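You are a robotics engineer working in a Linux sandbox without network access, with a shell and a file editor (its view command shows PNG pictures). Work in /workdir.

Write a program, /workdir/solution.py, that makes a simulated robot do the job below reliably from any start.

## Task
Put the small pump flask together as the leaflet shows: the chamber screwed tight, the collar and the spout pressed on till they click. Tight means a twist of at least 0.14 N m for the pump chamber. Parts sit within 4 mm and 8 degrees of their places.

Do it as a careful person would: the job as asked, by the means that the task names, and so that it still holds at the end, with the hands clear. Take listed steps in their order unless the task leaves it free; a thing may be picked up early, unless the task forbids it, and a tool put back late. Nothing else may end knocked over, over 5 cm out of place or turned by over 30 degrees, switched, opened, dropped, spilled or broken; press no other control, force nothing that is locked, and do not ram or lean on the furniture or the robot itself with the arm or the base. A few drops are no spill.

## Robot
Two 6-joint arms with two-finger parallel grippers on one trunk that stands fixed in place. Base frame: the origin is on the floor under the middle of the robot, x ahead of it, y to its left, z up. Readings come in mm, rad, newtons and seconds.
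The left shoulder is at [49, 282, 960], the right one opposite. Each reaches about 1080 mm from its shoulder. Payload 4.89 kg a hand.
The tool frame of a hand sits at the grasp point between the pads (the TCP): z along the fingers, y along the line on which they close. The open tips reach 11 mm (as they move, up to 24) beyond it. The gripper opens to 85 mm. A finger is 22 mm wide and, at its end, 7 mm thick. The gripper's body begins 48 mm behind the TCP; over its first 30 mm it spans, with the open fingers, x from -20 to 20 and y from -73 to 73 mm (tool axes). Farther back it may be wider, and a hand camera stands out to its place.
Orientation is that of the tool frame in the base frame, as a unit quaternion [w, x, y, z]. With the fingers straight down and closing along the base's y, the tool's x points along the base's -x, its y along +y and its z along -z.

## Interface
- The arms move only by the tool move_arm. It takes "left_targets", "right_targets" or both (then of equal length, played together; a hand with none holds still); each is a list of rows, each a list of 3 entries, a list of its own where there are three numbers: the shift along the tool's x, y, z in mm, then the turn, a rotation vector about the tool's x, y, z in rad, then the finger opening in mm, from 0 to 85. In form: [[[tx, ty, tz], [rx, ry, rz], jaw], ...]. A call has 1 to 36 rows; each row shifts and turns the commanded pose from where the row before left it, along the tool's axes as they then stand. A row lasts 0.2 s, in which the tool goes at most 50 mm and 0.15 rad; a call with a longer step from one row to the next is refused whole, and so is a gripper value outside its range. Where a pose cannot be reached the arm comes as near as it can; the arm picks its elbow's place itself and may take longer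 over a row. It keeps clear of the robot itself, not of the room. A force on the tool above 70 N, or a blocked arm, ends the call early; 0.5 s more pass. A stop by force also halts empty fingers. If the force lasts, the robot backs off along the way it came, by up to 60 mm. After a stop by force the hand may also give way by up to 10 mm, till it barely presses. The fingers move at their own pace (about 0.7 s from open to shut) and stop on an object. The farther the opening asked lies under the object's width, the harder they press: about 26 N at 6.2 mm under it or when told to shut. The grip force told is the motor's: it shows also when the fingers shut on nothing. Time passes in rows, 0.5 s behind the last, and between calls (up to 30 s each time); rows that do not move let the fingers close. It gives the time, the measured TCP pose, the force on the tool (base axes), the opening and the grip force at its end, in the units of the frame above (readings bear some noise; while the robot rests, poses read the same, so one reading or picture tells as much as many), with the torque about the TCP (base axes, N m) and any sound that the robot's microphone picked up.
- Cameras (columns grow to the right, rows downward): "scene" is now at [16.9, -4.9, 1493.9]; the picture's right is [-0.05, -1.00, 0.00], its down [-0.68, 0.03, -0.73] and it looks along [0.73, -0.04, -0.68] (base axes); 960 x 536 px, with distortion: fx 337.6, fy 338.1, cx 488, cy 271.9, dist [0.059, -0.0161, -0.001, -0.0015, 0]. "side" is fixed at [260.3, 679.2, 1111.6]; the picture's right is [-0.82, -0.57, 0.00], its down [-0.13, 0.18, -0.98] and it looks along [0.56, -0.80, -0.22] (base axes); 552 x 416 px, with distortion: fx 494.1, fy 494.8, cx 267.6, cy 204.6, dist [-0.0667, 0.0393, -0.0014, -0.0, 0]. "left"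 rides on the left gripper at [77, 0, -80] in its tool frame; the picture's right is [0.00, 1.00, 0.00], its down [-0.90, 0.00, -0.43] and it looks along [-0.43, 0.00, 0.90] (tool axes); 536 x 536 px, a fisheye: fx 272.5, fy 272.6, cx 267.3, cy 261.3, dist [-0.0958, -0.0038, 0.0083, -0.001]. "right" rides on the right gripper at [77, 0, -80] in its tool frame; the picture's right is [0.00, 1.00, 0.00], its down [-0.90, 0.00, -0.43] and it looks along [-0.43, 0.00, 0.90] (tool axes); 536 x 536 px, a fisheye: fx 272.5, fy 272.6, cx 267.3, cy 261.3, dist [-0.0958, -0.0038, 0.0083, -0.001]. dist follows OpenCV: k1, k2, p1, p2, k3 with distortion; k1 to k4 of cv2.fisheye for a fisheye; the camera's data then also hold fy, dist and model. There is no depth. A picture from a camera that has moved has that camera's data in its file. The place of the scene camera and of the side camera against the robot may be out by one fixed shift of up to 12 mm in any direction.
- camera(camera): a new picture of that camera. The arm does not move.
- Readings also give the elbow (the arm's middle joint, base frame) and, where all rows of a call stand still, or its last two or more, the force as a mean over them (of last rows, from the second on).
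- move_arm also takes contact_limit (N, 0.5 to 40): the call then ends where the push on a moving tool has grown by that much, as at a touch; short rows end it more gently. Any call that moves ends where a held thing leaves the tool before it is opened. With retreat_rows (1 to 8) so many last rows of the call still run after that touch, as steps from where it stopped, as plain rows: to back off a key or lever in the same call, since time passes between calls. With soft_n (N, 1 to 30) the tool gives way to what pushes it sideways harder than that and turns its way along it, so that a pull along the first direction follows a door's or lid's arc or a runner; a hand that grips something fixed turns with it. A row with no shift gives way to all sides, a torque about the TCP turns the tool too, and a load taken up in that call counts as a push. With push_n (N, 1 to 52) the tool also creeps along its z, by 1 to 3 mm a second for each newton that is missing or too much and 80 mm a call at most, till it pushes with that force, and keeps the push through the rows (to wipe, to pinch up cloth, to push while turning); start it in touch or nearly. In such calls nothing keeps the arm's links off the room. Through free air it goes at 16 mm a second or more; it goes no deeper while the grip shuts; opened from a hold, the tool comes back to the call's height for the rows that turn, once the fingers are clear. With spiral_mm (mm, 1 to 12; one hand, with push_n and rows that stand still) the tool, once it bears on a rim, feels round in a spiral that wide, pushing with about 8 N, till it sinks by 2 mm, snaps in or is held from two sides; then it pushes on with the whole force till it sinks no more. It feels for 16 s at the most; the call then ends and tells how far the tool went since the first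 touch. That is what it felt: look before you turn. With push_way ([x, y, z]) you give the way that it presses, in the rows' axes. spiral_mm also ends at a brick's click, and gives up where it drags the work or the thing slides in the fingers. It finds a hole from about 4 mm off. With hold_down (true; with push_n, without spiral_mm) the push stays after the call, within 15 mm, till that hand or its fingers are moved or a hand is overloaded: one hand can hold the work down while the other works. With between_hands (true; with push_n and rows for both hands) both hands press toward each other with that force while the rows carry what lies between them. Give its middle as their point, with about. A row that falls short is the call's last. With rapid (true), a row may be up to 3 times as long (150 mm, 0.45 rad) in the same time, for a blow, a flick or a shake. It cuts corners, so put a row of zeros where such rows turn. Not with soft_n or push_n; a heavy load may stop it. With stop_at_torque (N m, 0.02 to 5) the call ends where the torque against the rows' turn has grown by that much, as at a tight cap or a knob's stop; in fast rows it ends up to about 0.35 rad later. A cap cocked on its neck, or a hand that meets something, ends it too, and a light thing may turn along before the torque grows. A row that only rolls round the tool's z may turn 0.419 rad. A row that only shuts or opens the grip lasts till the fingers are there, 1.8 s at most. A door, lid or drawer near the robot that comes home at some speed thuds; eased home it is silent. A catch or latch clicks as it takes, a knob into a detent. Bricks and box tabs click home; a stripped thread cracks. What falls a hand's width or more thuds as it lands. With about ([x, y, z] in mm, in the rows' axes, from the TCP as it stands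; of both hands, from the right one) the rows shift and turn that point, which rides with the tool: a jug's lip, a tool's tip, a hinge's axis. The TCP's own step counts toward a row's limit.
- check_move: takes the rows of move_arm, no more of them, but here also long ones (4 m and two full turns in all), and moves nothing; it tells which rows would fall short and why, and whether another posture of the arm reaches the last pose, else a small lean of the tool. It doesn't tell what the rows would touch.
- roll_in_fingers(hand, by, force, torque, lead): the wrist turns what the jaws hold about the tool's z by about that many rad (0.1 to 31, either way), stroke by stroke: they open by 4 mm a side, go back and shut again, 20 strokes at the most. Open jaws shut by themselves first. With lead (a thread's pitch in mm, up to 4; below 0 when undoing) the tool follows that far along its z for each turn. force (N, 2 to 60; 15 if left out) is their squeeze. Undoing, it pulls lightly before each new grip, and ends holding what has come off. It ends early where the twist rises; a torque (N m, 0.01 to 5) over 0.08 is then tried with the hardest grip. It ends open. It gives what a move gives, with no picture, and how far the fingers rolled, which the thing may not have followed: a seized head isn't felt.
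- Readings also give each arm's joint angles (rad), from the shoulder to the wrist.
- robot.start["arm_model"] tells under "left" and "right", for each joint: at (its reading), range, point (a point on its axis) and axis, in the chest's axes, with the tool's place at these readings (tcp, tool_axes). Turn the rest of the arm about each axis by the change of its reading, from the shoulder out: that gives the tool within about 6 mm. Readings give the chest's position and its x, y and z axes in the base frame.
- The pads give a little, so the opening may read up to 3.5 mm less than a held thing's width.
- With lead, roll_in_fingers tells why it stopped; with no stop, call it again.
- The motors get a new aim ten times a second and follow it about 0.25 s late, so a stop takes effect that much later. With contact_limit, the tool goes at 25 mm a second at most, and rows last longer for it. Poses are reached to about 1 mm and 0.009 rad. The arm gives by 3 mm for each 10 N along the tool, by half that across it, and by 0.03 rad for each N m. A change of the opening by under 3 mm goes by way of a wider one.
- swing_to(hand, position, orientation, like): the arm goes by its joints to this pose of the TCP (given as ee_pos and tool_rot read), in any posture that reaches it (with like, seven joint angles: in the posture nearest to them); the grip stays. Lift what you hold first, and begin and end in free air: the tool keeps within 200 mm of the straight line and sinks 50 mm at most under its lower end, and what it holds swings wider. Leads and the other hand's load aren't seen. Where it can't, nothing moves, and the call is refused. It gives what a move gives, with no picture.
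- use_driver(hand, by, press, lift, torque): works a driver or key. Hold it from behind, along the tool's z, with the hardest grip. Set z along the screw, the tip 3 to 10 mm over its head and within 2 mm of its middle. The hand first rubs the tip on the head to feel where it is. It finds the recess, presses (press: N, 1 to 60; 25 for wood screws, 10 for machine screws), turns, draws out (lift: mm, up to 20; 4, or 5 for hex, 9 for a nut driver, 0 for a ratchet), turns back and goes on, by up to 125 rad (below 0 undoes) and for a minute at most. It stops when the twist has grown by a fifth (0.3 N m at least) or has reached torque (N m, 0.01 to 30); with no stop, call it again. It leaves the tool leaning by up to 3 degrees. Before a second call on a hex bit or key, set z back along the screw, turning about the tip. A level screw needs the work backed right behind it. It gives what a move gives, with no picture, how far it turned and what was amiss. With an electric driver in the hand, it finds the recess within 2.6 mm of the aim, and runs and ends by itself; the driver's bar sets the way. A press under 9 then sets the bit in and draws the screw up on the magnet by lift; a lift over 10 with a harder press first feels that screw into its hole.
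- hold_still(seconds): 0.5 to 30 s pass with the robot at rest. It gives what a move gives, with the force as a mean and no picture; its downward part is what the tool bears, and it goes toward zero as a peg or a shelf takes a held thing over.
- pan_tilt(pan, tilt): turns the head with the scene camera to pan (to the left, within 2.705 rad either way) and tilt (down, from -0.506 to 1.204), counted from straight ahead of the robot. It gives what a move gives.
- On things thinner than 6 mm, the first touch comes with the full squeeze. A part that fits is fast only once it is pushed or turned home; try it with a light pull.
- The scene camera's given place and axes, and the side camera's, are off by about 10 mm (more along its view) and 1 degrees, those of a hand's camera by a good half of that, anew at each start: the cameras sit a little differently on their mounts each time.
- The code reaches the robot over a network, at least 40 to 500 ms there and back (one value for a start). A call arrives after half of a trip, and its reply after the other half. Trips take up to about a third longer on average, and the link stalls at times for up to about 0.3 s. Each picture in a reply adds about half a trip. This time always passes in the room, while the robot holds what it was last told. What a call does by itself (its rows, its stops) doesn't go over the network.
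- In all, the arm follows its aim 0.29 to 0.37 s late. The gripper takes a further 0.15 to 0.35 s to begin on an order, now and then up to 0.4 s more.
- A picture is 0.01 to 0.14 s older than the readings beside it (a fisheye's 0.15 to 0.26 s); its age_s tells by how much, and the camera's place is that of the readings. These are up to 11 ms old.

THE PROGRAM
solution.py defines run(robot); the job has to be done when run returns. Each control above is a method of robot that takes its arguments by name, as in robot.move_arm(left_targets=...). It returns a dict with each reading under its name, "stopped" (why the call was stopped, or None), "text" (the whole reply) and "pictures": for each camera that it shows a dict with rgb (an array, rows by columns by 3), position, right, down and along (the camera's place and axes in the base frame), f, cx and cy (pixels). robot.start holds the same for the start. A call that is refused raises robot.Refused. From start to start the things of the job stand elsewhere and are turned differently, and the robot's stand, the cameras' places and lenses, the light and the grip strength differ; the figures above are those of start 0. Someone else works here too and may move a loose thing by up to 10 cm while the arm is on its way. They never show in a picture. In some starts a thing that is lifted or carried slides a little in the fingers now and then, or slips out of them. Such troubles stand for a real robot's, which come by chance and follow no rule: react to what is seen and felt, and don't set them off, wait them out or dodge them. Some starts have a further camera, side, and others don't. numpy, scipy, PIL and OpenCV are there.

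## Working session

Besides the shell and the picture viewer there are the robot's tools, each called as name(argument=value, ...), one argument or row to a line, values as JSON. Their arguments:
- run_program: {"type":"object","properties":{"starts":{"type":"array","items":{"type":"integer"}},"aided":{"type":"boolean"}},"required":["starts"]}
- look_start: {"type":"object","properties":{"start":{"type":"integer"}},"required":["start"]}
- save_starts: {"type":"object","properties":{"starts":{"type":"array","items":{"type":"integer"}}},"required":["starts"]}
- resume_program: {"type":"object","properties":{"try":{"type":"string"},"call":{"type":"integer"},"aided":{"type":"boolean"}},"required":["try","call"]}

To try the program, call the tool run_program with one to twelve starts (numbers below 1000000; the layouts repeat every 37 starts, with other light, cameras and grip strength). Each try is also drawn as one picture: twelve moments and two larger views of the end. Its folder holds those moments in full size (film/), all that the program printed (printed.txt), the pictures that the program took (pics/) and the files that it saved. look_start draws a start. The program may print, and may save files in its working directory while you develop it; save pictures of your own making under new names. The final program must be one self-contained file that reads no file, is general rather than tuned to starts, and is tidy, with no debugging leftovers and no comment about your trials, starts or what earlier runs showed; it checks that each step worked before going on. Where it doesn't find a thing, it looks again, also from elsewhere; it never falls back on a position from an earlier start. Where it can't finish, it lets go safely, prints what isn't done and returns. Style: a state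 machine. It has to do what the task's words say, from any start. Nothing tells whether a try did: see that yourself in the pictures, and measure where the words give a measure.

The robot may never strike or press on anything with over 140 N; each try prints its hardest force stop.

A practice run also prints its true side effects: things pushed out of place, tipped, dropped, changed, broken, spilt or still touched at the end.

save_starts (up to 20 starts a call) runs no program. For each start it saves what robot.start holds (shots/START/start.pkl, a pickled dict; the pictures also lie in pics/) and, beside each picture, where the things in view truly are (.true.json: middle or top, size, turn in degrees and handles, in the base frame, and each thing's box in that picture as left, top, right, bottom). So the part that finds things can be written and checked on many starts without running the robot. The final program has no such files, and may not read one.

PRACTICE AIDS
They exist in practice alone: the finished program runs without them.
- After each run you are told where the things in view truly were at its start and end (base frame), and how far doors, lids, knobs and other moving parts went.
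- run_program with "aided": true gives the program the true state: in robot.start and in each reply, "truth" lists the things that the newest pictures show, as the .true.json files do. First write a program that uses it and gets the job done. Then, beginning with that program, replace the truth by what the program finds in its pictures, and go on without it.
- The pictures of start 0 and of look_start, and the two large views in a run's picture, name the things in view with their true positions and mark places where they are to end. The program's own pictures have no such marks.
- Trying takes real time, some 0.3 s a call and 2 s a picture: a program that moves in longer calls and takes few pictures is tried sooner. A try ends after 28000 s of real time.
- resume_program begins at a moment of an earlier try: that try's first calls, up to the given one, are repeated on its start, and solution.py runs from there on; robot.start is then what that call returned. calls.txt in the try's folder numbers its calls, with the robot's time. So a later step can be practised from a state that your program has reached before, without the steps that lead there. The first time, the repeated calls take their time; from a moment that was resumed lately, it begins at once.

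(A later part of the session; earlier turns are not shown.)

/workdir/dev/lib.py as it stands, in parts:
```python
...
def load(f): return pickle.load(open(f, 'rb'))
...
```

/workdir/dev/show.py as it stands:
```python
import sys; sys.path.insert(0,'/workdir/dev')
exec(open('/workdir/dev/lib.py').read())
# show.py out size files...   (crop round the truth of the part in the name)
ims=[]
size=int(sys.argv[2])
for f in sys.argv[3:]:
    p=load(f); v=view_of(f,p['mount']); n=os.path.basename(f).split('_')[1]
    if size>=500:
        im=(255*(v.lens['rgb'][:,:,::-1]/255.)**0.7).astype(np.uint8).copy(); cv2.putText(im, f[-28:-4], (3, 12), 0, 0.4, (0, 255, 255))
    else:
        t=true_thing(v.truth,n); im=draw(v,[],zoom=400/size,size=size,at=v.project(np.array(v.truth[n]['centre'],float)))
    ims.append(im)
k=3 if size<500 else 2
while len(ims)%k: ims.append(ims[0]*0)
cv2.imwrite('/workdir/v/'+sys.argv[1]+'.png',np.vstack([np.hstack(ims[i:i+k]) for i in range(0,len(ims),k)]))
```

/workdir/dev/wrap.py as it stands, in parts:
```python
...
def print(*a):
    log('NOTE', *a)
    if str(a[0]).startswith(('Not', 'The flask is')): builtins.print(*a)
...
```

```bash
cd /workdir && grep -h -A4 "== insert gasket" runs/01[79]_start*/log.txt | grep -E "#" | grep -v "w 5[67]" | cut -c1-200 | awk '{print $3,$4,$5,$6,$7,$8,$11,$12,$13,$14,$15,$NF}' ; grep -h "TRUE" runs/01[79]_start*/log.txt | grep " 14[45]\. " | cut -c1-120 | head -30; grep -h -B1 "== insert gasket" runs/01[79]_start*/log.txt | grep -- "->" | cut -c1-100
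```

```text
l 18r contact [842.4, 18.4, 923.1] F [-0.1 -0.3 0.4] Tz much
l 3r push_n,spiral_,push_wa [843.3, 17.2, 915.0] F [-0.4 -1.7 5. ] -0.
l 1r [843.2, 17.6, 915.8] y-28 [ 0.5 -0.1 0.4] Tz 47.5
l 19r contact [836.5, 13.4, 919.6] F [ 0.9 -0.6 1. much
l 3r push_n,spiral_,push_wa [837.9, 13.2, 915.9] F [-0.6 -0.7 6.7] Tz -2.9]}
l 2r [838.0, 14.0, 916.2] y-27 [-0.5 -4. 3.2] Tz 0.02 47.3
l 18r contact [814.4, 13.3, 919.8] F [ 1. -0.2 -0.4] much
l 3r push_n,spiral_,push_wa [812.9, 14.2, 915.6] F [-1. -0.7 6.8] Tz 0.1]}
l 2r [812.4, 14.0, 915.6] y-26 [ 4.4 -0.7 4. ] 46.7
l 19r contact [910.2, -20.4, 921.5] F [ 1.3 -0.2 0.1] much
l 3r push_n,spiral_,push_wa [912.3, -21.5, 916.3] F [-0.4 -0.2 6.8] Tz -5.0]}
l 2r [912.3, -21.5, 916.3] y-28 [-3.6 0.3 4.9] Tz -0.04 46.9
l 19r contact [856.8, 21.1, 920.0] F [ 1.4 -1. 0.8] much
l 3r push_n,spiral_,push_wa [856.9, 21.3, 915.6] F [-0.7 0. 6.7] Tz -4.2]}
l 1r [857.0, 21.2, 915.7] y-25 [-3.2 -0.6 4. ] Tz 46.8
l 19r contact [838.8, 10.7, 921.6] F [ 1.5 -0.8 0.5] much
l 3r push_n,spiral_,push_wa [838.9, 10.5, 915.7] F [-0.8 -0.2 4.1] Tz 0.0
l 1r [838.5, 10.4, 916.6] y-28 [ 0.3 -0.3 -0.4] Tz 47.4
l 19r contact [813.2, 14.2, 920.2] F [ 0.9 -0.4 -0.6] much
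l 3r push_n,spiral_,push_wa [813.3, 14.0, 915.8] F [-1. -1. 6.7] Tz -3.9]}
l 2r [813.3, 14.0, 915.9] y-28 [-2.8 -1.6 4. ] Tz 46.7
l 19r contact [831.0, 13.8, 921.3] F [-0.1 0.4 0.7] Tz much
l 3r push_n,spiral_,push_wa [833.5, 12.7, 916.8] F [ 0.5 -0.9 6.7] -3.3]}
l 2r [833.9, 13.1, 916.8] y-26 [-3. 1.5 3.8] Tz 0.05 47.2
l 19r contact [831.7, 12.7, 920.4] F [-0.6 -0.1 0.4] Tz much
l 3r push_n,spiral_,push_wa [832.6, 11.8, 915.3] F [-1.1 -0.2 6.6] Tz -4.3]}
l 1r [832.4, 11.5, 915.4] y-28 [1.7 2.6 3.4] Tz 0.0 46.8
l 18r contact [877.5, 22.4, 920.3] F [1.3 0. 0.3] Tz much
l 3r push_n,spiral_,push_wa [878.2, 22.3, 915.4] F [ 0. -0.6 6.7] -4.6]}
l 2r [878.1, 22.7, 915.6] y-25 [ 2.5 -3.8 3.5] Tz 47.0
l 19r contact [864.4, 15.6, 921.4] F [ 1.4 -0.8 1.5] much
l 3r push_n,spiral_,push_wa [865.2, 15.0, 916.0] F [ 0.9 -0. 4.9] -0.3,
l 1r [865.0, 15.1, 916.9] y-27 [ 0.9 0.6 -0.4] Tz 47.7
l 19r contact [876.8, 15.6, 921.8] F [0.2 0. 0.7] Tz much
l 3r push_n,spiral_,push_wa [878.8, 15.0, 915.9] F [1.7 0. 5.8] Tz -
l 1r [878.9, 14.9, 917.2] y-26 [ 0.5 -0.9 -0.3] Tz 46.8
l 19r contact [835.9, 14.0, 920.0] F [ 0.3 -1.8 0.4] much
l 3r push_n,spiral_,push_wa [836.4, 12.7, 915.5] F [-0.1 -0.9 6.6] Tz -3.7]}
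l 19r contact [863.4, 20.6, 921.2] F [ 0.4 -0.5 0.7] much
l 3r push_n,spiral_,push_wa [865.8, 19.2, 915.8] F [ 1. -0.8 5.8] -1.1
l 20r contact [857.4, 20.1, 919.6] F [1. 0.2 1. ] much
l 3r push_n,spiral_,push_wa [857.3, 18.7, 916.2] F [-0.4 -0.5 6.8] Tz -3.3]}
l 19r contact [838.0, 11.1, 920.9] F [ 1. -0.9 0.7] much
l 3r push_n,spiral_,push_wa [839.1, 11.0, 915.6] F [ 1. -1.5 5.4] 0.0,
l 19r contact [829.1, 15.0, 921.2] F [ 0.8 0.1 -0.8] much
l 3r push_n,spiral_,push_wa [829.5, 14.9, 916.5] F [ 1.9 -1.1 6.7] -3.8]}
l 19r contact [877.5, 22.1, 922.4] F [0.5 0.9 0.3] Tz much
l 3r push_n,spiral_,push_wa [878.2, 22.8, 915.4] F [ 1.8 -0.4 5.6] 0.4,
l 19r contact [810.7, 11.1, 919.7] F [ 1.5 0.4 -0.1] much
l 3r push_n,spiral_,push_wa [811.4, 11.5, 915.0] F [-0.4 -0.5 6.8] Tz -4.5]}
   -> flask err [0.7 0.2 0. ] y-1 TRUE [  0.5   0.8 144. ] 0 flask yaw -101.0 cpu 0
   -> flask err [0.8 0.2 0. ] y0 chamber err [ 1. -1. -1.] TRUE [  0.1  -0.2 144. ] 0 flask yaw -112.0 cpu 0
   -> flask err [0.8 0.4 0. ] y-1 TRUE [  1.3   0.5 144. ] 0 flask yaw -86.0 cpu 0
   -> flask err [0.3 0.3 0. ] y1 chamber err [ 0.8 -0.4 -1. ] TRUE [ -0.3   0.5 144. ] 0 flask yaw -91.0 cpu 0
   -> flask err [-0.1  0.4 -0. ] y-0 TRUE [ -1.1   0.7 144. ] 0 flask yaw -81.0 cpu 0
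   -> flask err [ 0.2 -0.4  0. ] y-1 TRUE [  0.2  -0.1 144. ] 0 flask yaw -102.0 cpu 0
   -> flask err [ 0.8 -0.5  0. ] y-1 TRUE [ -0.4  -0.4 144. ] 0 flask yaw -85.0 cpu 0
   -> flask err [ 0.1 -0.1  0. ] y1 chamber err [ 2.6  0.5 -2. ] TRUE [ -0.6  -0.4 145. ] 0 flask yaw -95.0 cpu 0
   -> flask err [-0.2 -0.5 -0. ] y-1 TRUE [ -0.2  -0.  144. ] 0 flask yaw -103.0 cpu 0
   -> flask err [ 0.3 -0.6 -0. ] y-0 TRUE [  0.   -0.5 144. ] 0 flask yaw -90.0 cpu 0
   -> flask err [0.7 0.5 0. ] y1 TRUE [  0.3  -0.4 144. ] 0 flask yaw -83.0 cpu 0
   -> flask err [ 0.3 -0.  -0. ] y-2 TRUE [ -0.2  -0.2 144. ] 0 flask yaw -100.0 cpu 0
   -> flask err [0.8 0.4 0. ] y1 chamber err [ 0.5 -0.8 -1. ] TRUE [  0.5   0.  144. ] 0 flask yaw -104.0 cpu 0
   -> flask err [ 0.6  0.6 -0. ] y-2 TRUE [ -0.1   0.7 144. ] 0 flask yaw -81.0 cpu 0
   -> flask err [-0.6 -0.3  0. ] y1 TRUE [ -0.1  -0.4 144. ] 0 flask yaw -84.0 cpu 0
   -> flask err [0.4 0.1 0. ] y1 chamber err [ 1.9  0.3 -2. ] TRUE [ -0.   -0.5 145. ] 0 flask yaw -87.0 cpu 0
   -> flask err [0.  0.8 0. ] y-0 TRUE [ -0.3   0.5 144. ] 0 flask yaw -94.0 cpu 0
   -> flask err [ 0.7 -0.2  0. ] y3 TRUE [  0.3  -0.5 144. ] 0 flask yaw -89.0 cpu 0
   -> flask err [ 0.1 -0.3  0. ] y0 TRUE [ -0.2  -0.  144. ] 0 flask yaw -103.0 cpu 0
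   -> flask err [0.4 0.5 0. ] y-1 TRUE [ -0.1   0.6 144. ] 0 flask yaw -84.0 cpu 0
   -> flask err [-0.3 -0.7  0. ] y1 TRUE [ -0.2  -0.  144. ] 0 flask yaw -103.0 cpu 0
   -> flask err [0.  0.3 0. ] y1 TRUE [ -0.7   0.6 144. ] 0 flask yaw -83.0 cpu 0
   -> flask err [0.5 0.  0. ] y-3 TRUE [  0.8   0.1 144. ] 0 flask yaw -75.0 cpu 0
   -> flask err [0.6 0.3 0. ] y-1 gasket err [ 1.7 -1.   1. ] tilt 2 cpu 0
   -> flask err [-0.3  0.5  0. ] y0 gasket err [ 1.1 -0.2  0.4] tilt 1 cpu 0
   -> flask err [ 0.3  1.3 -0. ] y-0 gasket err [ 0.6 -0.6  0.3] tilt 1 cpu 0
   -> flask err [ 0.3 -0.6  0. ] y-0 gasket err [ 1.5 -2.   0.3] tilt 1 cpu 0
   -> flask err [0.9 0.5 0. ] y-1 gasket err [ 1.4 -1.   0.6] tilt 1 cpu 0
   -> flask err [-0.1 -0.3 -0. ] y-1 gasket err [ 0.6 -0.6  0.8] tilt 1 cpu 0
   -> flask err [ 0.3  0.4 -0. ] y-1 gasket err [ 1.  -1.2  0.8] tilt 1 cpu 0
   -> flask err [0.5 0.4 0. ] y1 gasket err [ 1.3 -0.9  0.6] tilt 2 cpu 0
   -> flask err [ 0.7 -0.1 -0. ] y-1 gasket err [ 1.1 -1.1 -0.8] cpu 0
   -> flask err [ 0.3  0.3 -0. ] y-0 gasket err [ 2.4 -1.1 -0.5] cpu 1
   -> flask err [-0.4  0.1  0. ] y1 gasket err [ 1.5 -0.7  0.5] tilt 1 cpu 0
   -> flask err [-0.2  0.3  0. ] y-0 gasket err [ 2.2 -0.5  0.3] tilt 1 cpu 0
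   -> flask err [-0.2  0.3  0. ] y1 gasket err [ 1.8 -1.1 -0.2] tilt 1 cpu 0
   -> flask err [ 0.3 -0.2  0. ] y0 gasket err [ 1.  -1.4 -0.3] tilt 1 cpu 0
   -> flask err [0.8 0.6 0. ] y0 gasket err [2.  0.1 0.5] tilt 1 cpu 0
   -> flask err [-0.4 -0.4  0. ] y1 gasket err [ 0.9 -1.1  0.3] tilt 1 cpu 0
   -> flask err [0.5 0.4 0. ] y1 gasket err [ 1.9 -0.6 -0. ] tilt 1 cpu 0
   -> flask err [0.  0.3 0. ] y1 gasket err [ 1.8 -0.1  0.5] tilt 1 cpu 0
   -> flask err [ 0.7 -0.6  0. ] y1 gasket err [ 1.2 -1.2  0. ] tilt 1 cpu 0
```

```bash
cd /workdir && export OMP_NUM_THREADS=1; ls runs/019_start16/*.pkl | sed -n '11,18p'; python dev/show.py a 170 runs/019_start16/01[1-7]*.pkl runs/019_start10/014*.pkl runs/019_start7/01[23]*.pkl; python - <<'P'
import pickle,glob
for f in sorted(glob.glob('/workdir/runs/019_start16/01[3-7]*.pkl')):
    print(f[-22:],pickle.load(open(f,'rb'))['truth']['gasket'])
P
```

```text
runs/019_start16/011_gasket_grasp.pkl
runs/019_start16/012_gasket_carry.pkl
runs/019_start16/013_gasket_aim.pkl
runs/019_start16/014_gasket_check.pkl
runs/019_start16/015_gasket_approach.pkl
runs/019_start16/016_gasket_descend.pkl
runs/019_start16/017_gasket_grasp.pkl
runs/019_start16/018_gasket_carry.pkl
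t16/013_gasket_aim.pkl {'name': 'neck gasket', 'centre': [835.0, 14.0, 909.0], 'size': [48.0, 48.0, 14.0], 'yaw': -54.0, 'tilt': 1, 'foot_top_z': [901.0, 917.0]}
6/014_gasket_check.pkl {'name': 'neck gasket', 'centre': [834.0, 12.0, 896.0], 'size': [48.0, 48.0, 14.0], 'yaw': -54.0, 'tilt': 13, 'foot_top_z': [882.0, 910.0]}
15_gasket_approach.pkl {'name': 'neck gasket', 'centre': [834.0, 12.0, 896.0], 'size': [48.0, 48.0, 14.0], 'yaw': -54.0, 'tilt': 13, 'foot_top_z': [882.0, 910.0]}
016_gasket_descend.pkl {'name': 'neck gasket', 'centre': [834.0, 12.0, 896.0], 'size': [48.0, 48.0, 14.0], 'yaw': -54.0, 'tilt': 13, 'foot_top_z': [882.0, 910.0]}
6/017_gasket_grasp.pkl {'name': 'neck gasket', 'centre': [834.0, 12.0, 896.0], 'size': [48.0, 48.0, 14.0], 'yaw': -54.0, 'tilt': 13, 'foot_top_z': [883.0, 910.0]}
```

View /workdir/v/a.png

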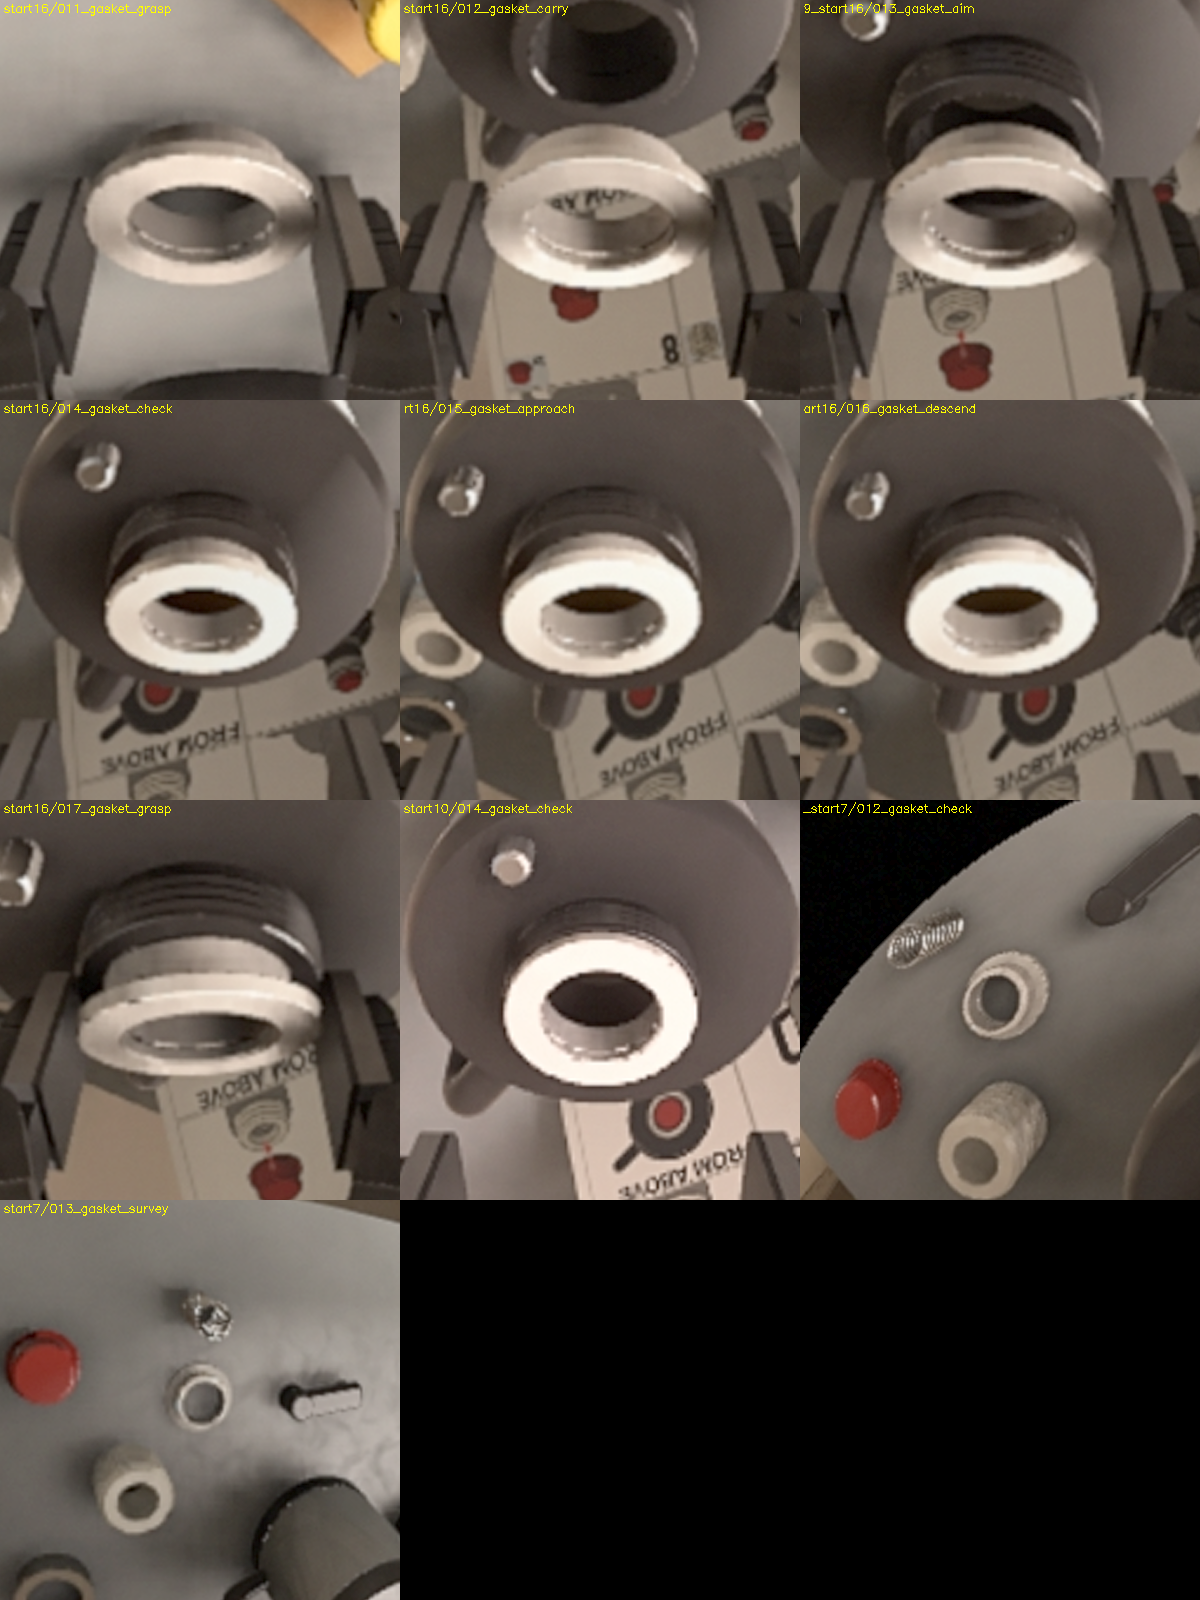

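```bash
cd /workdir && wc -l src/*.py && cat src/a_head.py src/b_shapes.py
```

```text
  131 src/a_head.py
  238 src/b_shapes.py
  136 src/c_see.py
  215 src/d_find.py
  206 src/e_arm.py
  427 src/f_job.py
 1353 total
"""Puts the small pump flask together, part by part, in the order of its leaflet.

The things are found by matching their outlines in the pictures of the hand cameras, which
are first calibrated on the things themselves. Lengths are in mm and angles in degrees.
"""
import math
import re
from dataclasses import dataclass, field, replace
from functools import cached_property, lru_cache

import cv2
import numpy as np
from scipy.optimize import least_squares
from scipy.spatial.transform import Rotation

UP = np.array([0.0, 0.0, 1.0])
HALO = np.array([(math.cos(angle), math.sin(angle), 0) for angle in np.radians(range(0, 360, 24))])

# The room: this job's end of the table, and the leaflet that leans back behind it.
TABLE_X, TABLE_Y, TABLE_Z = (640.0, 1010.0), (-290.0, 358.0), 740.0
LEAFLET_X, LEAFLET_Y, LEAFLET_SLOPE = 945.0, -130.0, 0.5

# The hands. A mount is the shift and turn by which a camera sits otherwise than stated.
CAMERA_ON_TOOL = np.array([77.0, 0.0, -80.0])
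CAMERA_AXES = np.array([[0.0, -0.9023, -0.4311], [1.0, 0.0, 0.0], [0.0, -0.4311, 0.9023]])
MOUNT_SPREAD = np.array([6.0, 6.0, 6.0, 0.5, 0.5, 0.5])
WIDE_OPEN = 85.0
PAD_WIDTH = 22.0
HEADROOM = 35.0

# Poses of the left hand (x, y, least z, yaw, pitch); the right hand's are their mirror images.
PARKING = (600, 330, 1060, 0, 10)
LOOKOUTS = (((740, 235, 1050, 0, 0), (810, 170, 960, 60, 5), (800, 145, 960, -20, 20), (810, 105, 960, -90, 5)),
            ((760, 60, 1020, -20, 0), (850, 230, 990, -70, 10), (730, 170, 960, 30, 0), (780, 260, 960, -40, 10)))

# The things in the order of the search, plainest first, with the least score that counts as a find.
LEAST_SCORE = {"flask": 0.2, "plunger": 0.42, "gasket": 0.36, "valve": 0.3, "bellows": 0.28, "chamber": 0.23,
               "collar": 0.25, "siphon": 0.15, "spout": 0.22, "spring": 0.18}
PLAIN_PARTS = ("plunger", "gasket", "valve", "bellows", "chamber", "collar")
HOLDER_LIFT = {"siphon": 14.0, "valve": 7.0}
PEG_RADIUS = 43.5

THREAD_PITCH = 3.0
MOST_TURNING = 1500
AIMED_TWIST, LEAST_TWIST = 0.26, 0.19   # N m; tight is 0.14


@dataclass(frozen=True)
class Part:
    """A step of the leaflet. The three last heights are those of the part's foot over the flask's."""
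    name: str
    width: float    # between the fingers
    bite: float     # height of the finger tips over its foot
    entry: float    # where it begins to need its true place
    bears: float    # where the hand feels it come to bear
    seat: float     # where it sits in the end
    fastening: str = ""


PARTS = (Part("gasket", 48, 8.5, 154, 146.5, 144),
         Part("siphon", 16, 136, 42, 30, 30),
         Part("chamber", 58, 29, 162, 150.4, 143, "screw"),
         Part("valve", 14, 12, 176, 167, 167),
         Part("spring", 24, 23, 186, 166.3, 166),
         Part("bellows", 49, 28, 201, 167.5, 166),
         Part("plunger", 40, 12, 206, 202.3, 202),
         Part("collar", 58, 8, 226, 192, 192, "click"),
         Part("spout", 21, 9, 152, 140, 140, "click"))

# For shifting a part or picking it up after a fall: the point to pinch, the line between the
# fingers, and the turns from upright in which it can come to lie.
ON_SIDE, ON_HEAD = (0, 90, 0), (0, 180, 0)
HANDLING = {"gasket": ((0, 0, -4), (0, 43, 0), [ON_HEAD]),
            "siphon": ((0, 0, 145), (0, 16, 0), [(0, 82, 0)]),
            "chamber": ((0, 0, 37), (0, 58, 0), [ON_SIDE, ON_HEAD]),
            "valve": ((0, 0, 13.5), (0, 14, 0), [ON_SIDE, ON_HEAD]),
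            "spring": ((0, 0, 31), (0, 24, 0), [ON_SIDE]),
            "bellows": ((0, 0, 36), (0, 49, 0), [ON_SIDE]),
            "plunger": ((0, 0, 20), (0, 44, 0), [(0, 104, 0), ON_HEAD]),
            "collar": ((0, 0, 16), (0, 58, 0), [ON_SIDE, ON_HEAD]),
            "spout": ((20, 0, 15), (61, 0, 0), [(90, 0, 0), (-90, 0, 0), (180, 0, 0)])}


class Setback(Exception):
    """A step did not go as it should."""


class Slip(Setback):
    """The part has left the fingers."""


def spin(yaw):
    return Rotation.from_euler("z", yaw, degrees=True).as_matrix()


def heading(yaw):
    return spin(yaw)[:, 0]


def bearing(vector):
    return math.degrees(math.atan2(vector[1], vector[0]))


def wrap(angle):
    return (angle + 180.0) % 360.0 - 180.0


def turned(vector):
    """The rotation matrix of a rotation vector in degrees."""
    return cv2.Rodrigues(np.radians(np.asarray(vector, float)))[0]


def tool_axes(yaw, pitch):
    """Fingers down and tipped toward the yaw by the pitch, with the camera on the near side."""
    return spin(yaw) @ turned((0, -pitch, 0)) @ np.diag([-1.0, 1.0, -1.0])


def tool_yaw(axes):
    return bearing(axes[:, 1]) - 90.0


def swung(place, axes, axis, angle):
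    """A pose after a turn about the upright line through the axis point."""
    return axis + spin(angle) @ (place - axis), spin(angle) @ axes


def tip_reach(opening):
    """How far the finger tips stand out beyond the TCP at this opening."""
    return 11.0 + 0.93 * (math.sqrt(57.15 ** 2 - (opening / 2 - 4.9) ** 2) - 43.0)


# --------------------------------------------------------------------------------------
# Shapes, each about the middle of its foot

@dataclass
class Shape:
    tubes: list = field(default_factory=list)   # inner radius, outer radius, bottom, top, x
    rims: list = field(default_factory=list)    # radius, height, x: circles that show as edges
    boxes: list = field(default_factory=list)   # two opposite corners
    rods: list = field(default_factory=list)    # two ends and a radius
    tint: tuple = None                          # weights of red, green and blue that bring it out

    @property
    def height(self):
        return max(tube[3] for tube in self.tubes)

    @property
    def radius(self):
        return max(tube[1] for tube in self.tubes)

    @property
    def core(self):
        """The part of the shape that looks the same however it is turned."""
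        return Shape(*([ring for ring in rings if ring[-1] == 0] for rings in (self.tubes, self.rims)))

    @property
    def is_round(self):
        return not (self.boxes or self.rods)

    def topped(self, other, height):
        """This shape with a round one on its axis."""
        return replace(self, rims=self.rims + [(radius, z + height, x) for radius, z, x in other.rims],
                       tubes=self.tubes + [(inner, outer, bottom + height, top + height, x)
                                           for inner, outer, bottom, top, x in other.tubes])

    def hides(self, points, eye):
        """Which of the points this shape covers, seen from the eye (all in its own axes)."""
        ray = eye - points + 1e-9
        hidden = np.zeros(len(points), bool)
        for inner, outer, bottom, top, x in self.tubes:
            start, flat = points[:, :2] - (x, 0), ray[:, :2]
            ends = (np.array([[bottom + 0.6], [top - 0.6]]) - points[:, 2]) / ray[:, 2]
            first, last = np.clip(ends.min(0), 0, 1), np.clip(ends.max(0), 0, 1)
            closest = np.clip(-(start * flat).sum(1) / (flat * flat).sum(1), first, last)
            near, *far = (np.linalg.norm(start + t[:, None] * flat, axis=1) for t in (closest, first, last))
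            hidden |= (last > first) & (near < outer - 0.6) & (np.maximum(*far) > inner + 0.6 * (inner > 0))
        for low, high in self.boxes:
            one, other = (np.add(low, 0.6) - points) / ray, (np.add(high, -0.6) - points) / ray
            hidden |= np.minimum(one, other).max(1).clip(0) < np.maximum(one, other).min(1).clip(None, 1)
        return hidden

    def outline(self, eye, spacing):
        """Points on the edges that the eye sees, and the edges' directions there."""
        points, along, lines = [], [], []
        for radius, height, x in self.rims:
            count = max(12, int(2 * math.pi * radius / spacing))
            angle = np.arange(count) * 2 * math.pi / count
            cos, sin, zero = np.cos(angle), np.sin(angle), np.zeros(count)
            points.append(np.stack([x + radius * cos, radius * sin, zero + height], 1))
            along.append(np.stack([-sin, cos, zero], 1))
        for _, outer, bottom, top, x in self.tubes:
            distance = math.hypot(eye[0] - x, eye[1])
            for side in (-1, 1) if distance > 1.5 * outer and top - bottom > 6 else ():
                angle = math.atan2(eye[1], eye[0] - x) + side * math.acos(outer / distance)
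                at = (x + outer * math.cos(angle), outer * math.sin(angle))
                lines.append(((*at, bottom), (*at, top)))
        for (x0, y0, z0), (x1, y1, z1) in self.boxes:
            lines += [((x0, y, z), (x1, y, z)) for y in (y0, y1) for z in (z0, z1)]
            lines += [((x1, y0, z), (x1, y1, z)) for z in (z0, z1)]
        for start, end, radius in self.rods:
            across = np.cross(end - start, eye - start)
            lines += [(start + side * across, end + side * across) for side in
                      np.array([-radius, radius]) / np.linalg.norm(across)]
        for start, end in lines:
            step = np.subtract(end, start)
            length = np.linalg.norm(step)
            share = (np.arange(math.ceil(length / spacing)) + 0.5) / math.ceil(length / spacing)
            points.append(start + share[:, None] * step)
            along.append(np.tile(step / length, (len(share), 1)))
        points, along = np.vstack(points), np.vstack(along)
        ray = eye - points
        crosswise = np.linalg.norm(np.cross(ray, along), axis=1) / np.linalg.norm(ray, axis=1)
        keep = ~self.hides(points, eye) & (crosswise > 0.35)
        return points[keep], along[keep]


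def round_shape(tubes, rims, tint=None):
    return Shape([(*tube, 0) for tube in tubes], [(*rim, 0) for rim in rims], tint=tint)


def flask_shape():
    """The flask with its peg toward x and its handle 115 degrees further round."""
    shape = round_shape([(0, 55.2, 0, 121), (0, 55.8, 121, 134), (0, 52, 134, 140), (19, 24.5, 140, 154)],
                        [(56, 1), (55.2, 17), (55.3, 121), (52.3, 140), (24.5, 154), (19, 154)])
    shape.tubes.append((0, 4.5, 140, 151, PEG_RADIUS))
    shape.rims += [(3.5, 151.7, PEG_RADIUS), (4.5, 141, PEG_RADIUS)]
    bends = [radius * heading(115) + height * UP for radius, height in ((56, 126), (88, 123), (88, 43), (56, 30))]
    shape.rods = [(start, end, 6.5) for start, end in zip(bends, bends[1:])]
    return shape


SHAPES = {
    "flask": flask_shape(),
    "gasket": round_shape([(15, 18.8, 1, 10), (15, 24, 10, 14)], [(24, 14), (15, 13.7), (24, 10.3), (18.8, 1)]),
    "siphon": round_shape([(0, 3.5, 0, 128), (0, 21, 128, 132), (3, 8, 132, 146)],
                          [(21, 132), (21, 128), (8, 146), (3, 146), (8, 132.5)]),
    "chamber": round_shape([(25.5, 29, 0, 49), (8.5, 26, 20, 23)], [(29, 49), (25.5, 49), (29.2, 0.6), (8.5, 23)]),
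    "valve": round_shape([(0, 2.4, 0, 9.5), (0, 6.8, 9.5, 19)], [(6.8, 19), (6.8, 9.5)], tint=(-2, 5, -3)),
    "spring": round_shape([(11.8, 11.8, 2, 34)], [(10.8, 35), (11.8, 2.8)]),
    "bellows": round_shape([(14, 22.2, 36, 40), (14, 24, 3, 36)], [(22.2, 40.2), (14, 40), (24.5, 3)]),
    "plunger": round_shape([(0, 23.8, 4, 7.5), (0, 20, 7.5, 22)],
                           [(17.8, 24.4), (23.8, 7.8), (23.9, 4.2), (20, 7.5)], tint=(1.5, -3, 1.5)),
    "collar": round_shape([(20.6, 29, 18, 22), (26, 29, 0, 18)], [(29, 22), (20.6, 21.6), (29.2, 0.4)]),
    "spout": Shape([(0, 10.5, 1, 21, 0), (0, 6.3, 1, 13, 44)], [(10, 22, 0), (10.5, 1.5, 0), (6.3, 1.5, 44)],
                   [((4, -9, 13), (50.7, 9, 21.2))]),
    "siphon holder": round_shape([(0, 48, 0, 14), (0, 11, 14, 60)], []),
    "valve holder": round_shape([(0, 27, 0, 16)], []),
}


@dataclass
class Thing:
    """A shape at a place; its axes are the columns of a matrix."""
    shape: Shape
    place: np.ndarray
    axes: np.ndarray = field(default_factory=lambda: np.eye(3))

    def own(self, points):
        return (points - self.place) @ self.axes

    def hides(self, points, eye):
        return self.shape.hides(self.own(points), self.own(eye))

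    def outline(self, eye, spacing):
        points, along = self.shape.outline(self.own(eye), spacing)
        return self.place + points @ self.axes.T, along @ self.axes.T

    def moved(self, shift, turn=(0, 0, 0), pivot=None):
        pivot, rotation = self.place if pivot is None else pivot, turned(turn)
        return Thing(self.shape, pivot + shift + rotation @ (self.place - pivot), rotation @ self.axes)

    def carried(self, place, axes):
        """The same thing, where its own place and axes were given in a frame with these."""
        return Thing(self.shape, place + axes @ self.place, axes @ self.axes)

    @property
    def yaw(self):
        return bearing(self.axes[:, 0])

    @property
    def is_upright(self):
        return self.axes[2, 2] > 0.95

    @property
    def spins(self):
        """Whether it looks the same however it is turned on the table."""
        return self.shape.is_round and abs(self.axes[2, 2]) > 0.95

    @property
    def heart(self):
        """The middle of its widest part."""
        _, _, bottom, top, _ = max(self.shape.tubes, key=lambda tube: tube[1])
        return self.place + (bottom + top) / 2 * self.axes[:, 2]

    def lying(self, spot):
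        """The same thing, moved to rest on the table with its heart over a spot."""
        lean = math.hypot(*self.axes[2, :2])
        ends = [(radius, z, x) for _, radius, *heights, x in self.shape.tubes for z in heights] + self.shape.rims
        lowest = 0.0 if self.is_upright else min(self.axes[2] @ (x, 0, z) - lean * radius for radius, z, x in ends)
        return self.moved((*(spot - self.heart)[:2], TABLE_Z - lowest - self.place[2]))

    def differs(self, other):
        turn = Rotation.from_matrix(self.axes @ other.axes.T).magnitude()
        return np.linalg.norm(self.heart - other.heart) > 5 or turn > math.radians(10)

    def seen_from(self, place, axes):
        """The same thing in the frame of a tool that has this pose."""
        return self.carried(-place @ axes, axes.T)

    def tool_for(self, goal):
        """For a thing in a tool's frame: the tool's pose that brings it to the goal."""
        axes = goal.axes @ self.axes.T
        return goal.place - axes @ self.place, axes

    @cached_property
    def footprint(self):
        """Upright cylinders that hold the thing, as rows of x, y, radius and top."""
        lean = math.sqrt(max(0.0, 1 - self.axes[2, 2] ** 2))
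        strands = [((x, 0, bottom), (x, 0, top), radius, lean * radius)
                   for _, radius, bottom, top, x in self.shape.tubes]
        strands += [((x0 + y, 0, z), (x1 - y, 0, z), y, lean * y) for (x0, _, _), (x1, y, z) in self.shape.boxes]
        strands += [(start, end, radius, radius) for start, end, radius in self.shape.rods]
        rows = []
        for *ends, radius, rise in strands:
            start, end = self.place + np.array(ends) @ self.axes.T
            count = 2 + int(math.dist(start[:2], end[:2]) / 8)
            rows += [(x, y, radius, z + rise) for x, y, z in np.linspace(start, end, count)]
        return np.array(rows)

    @property
    def top(self):
        return self.footprint[:, 3].max()


def gripper_boxes(opening):
    """The gripper's body, links and fingers as boxes in the tool's axes."""
    inside, tip = opening / 2, tip_reach(opening)
    boxes = [((-21, -max(55, inside + 31), -78), (21, max(55, inside + 31), -46))]
    for x, width, front in ((11.5, 8.5, tip + 0.5), (11.5, 15, tip - 16), (16, 32, tip - 36)):
        boxes += [((-x, inside, -48), (x, inside + width, front)),
                  ((-x, -inside - width, -48), (x, -inside, front))]
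    return boxes


@lru_cache
def hand_points(opening):
    """Points all over the gripper, its camera and the wrist, in the tool's axes."""
    knuckle = 63.5 + 10 * opening / WIDE_OPEN
    boxes = [*gripper_boxes(opening), ((-14, -knuckle, -98), (14, knuckle, -46)), ((20, -25, -105), (100, 25, -62))]
    wrist = [(37 + depth / 10) * HALO - depth * UP for depth in range(80, 340, 20)]
    return np.vstack([*(lattice(low, high, 5) for low, high in boxes), *wrist])


def lattice(low, high, count):
    return np.stack(np.meshgrid(*np.linspace(low, high, count).T), -1).reshape(-1, 3)


def gaps(points, thing):
    """How far each point stays from a thing when it comes straight down to where it is."""
    x, y, radius, top = thing.footprint.T
    return np.maximum(np.hypot(points[:, :1] - x, points[:, 1:2] - y) - radius, points[:, 2:] - top).min(1)


def crowding(points, things):
    """A cost that grows as the points come within 15 mm of the things or, less so, of the leaflet."""
    behind = points[points[:, 1] > LEAFLET_Y]
    leaflet = np.min(LEAFLET_X + LEAFLET_SLOPE * (behind[:, 2] - TABLE_Z) - behind[:, 0], initial=99)
    nearest = [gaps(points[points[:, 2] < thing.top + 15], thing).min(initial=15) for thing in things]
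    return 3 * max(15 - leaflet, 0) + np.sum((15 - np.array(nearest)) ** 2)
```

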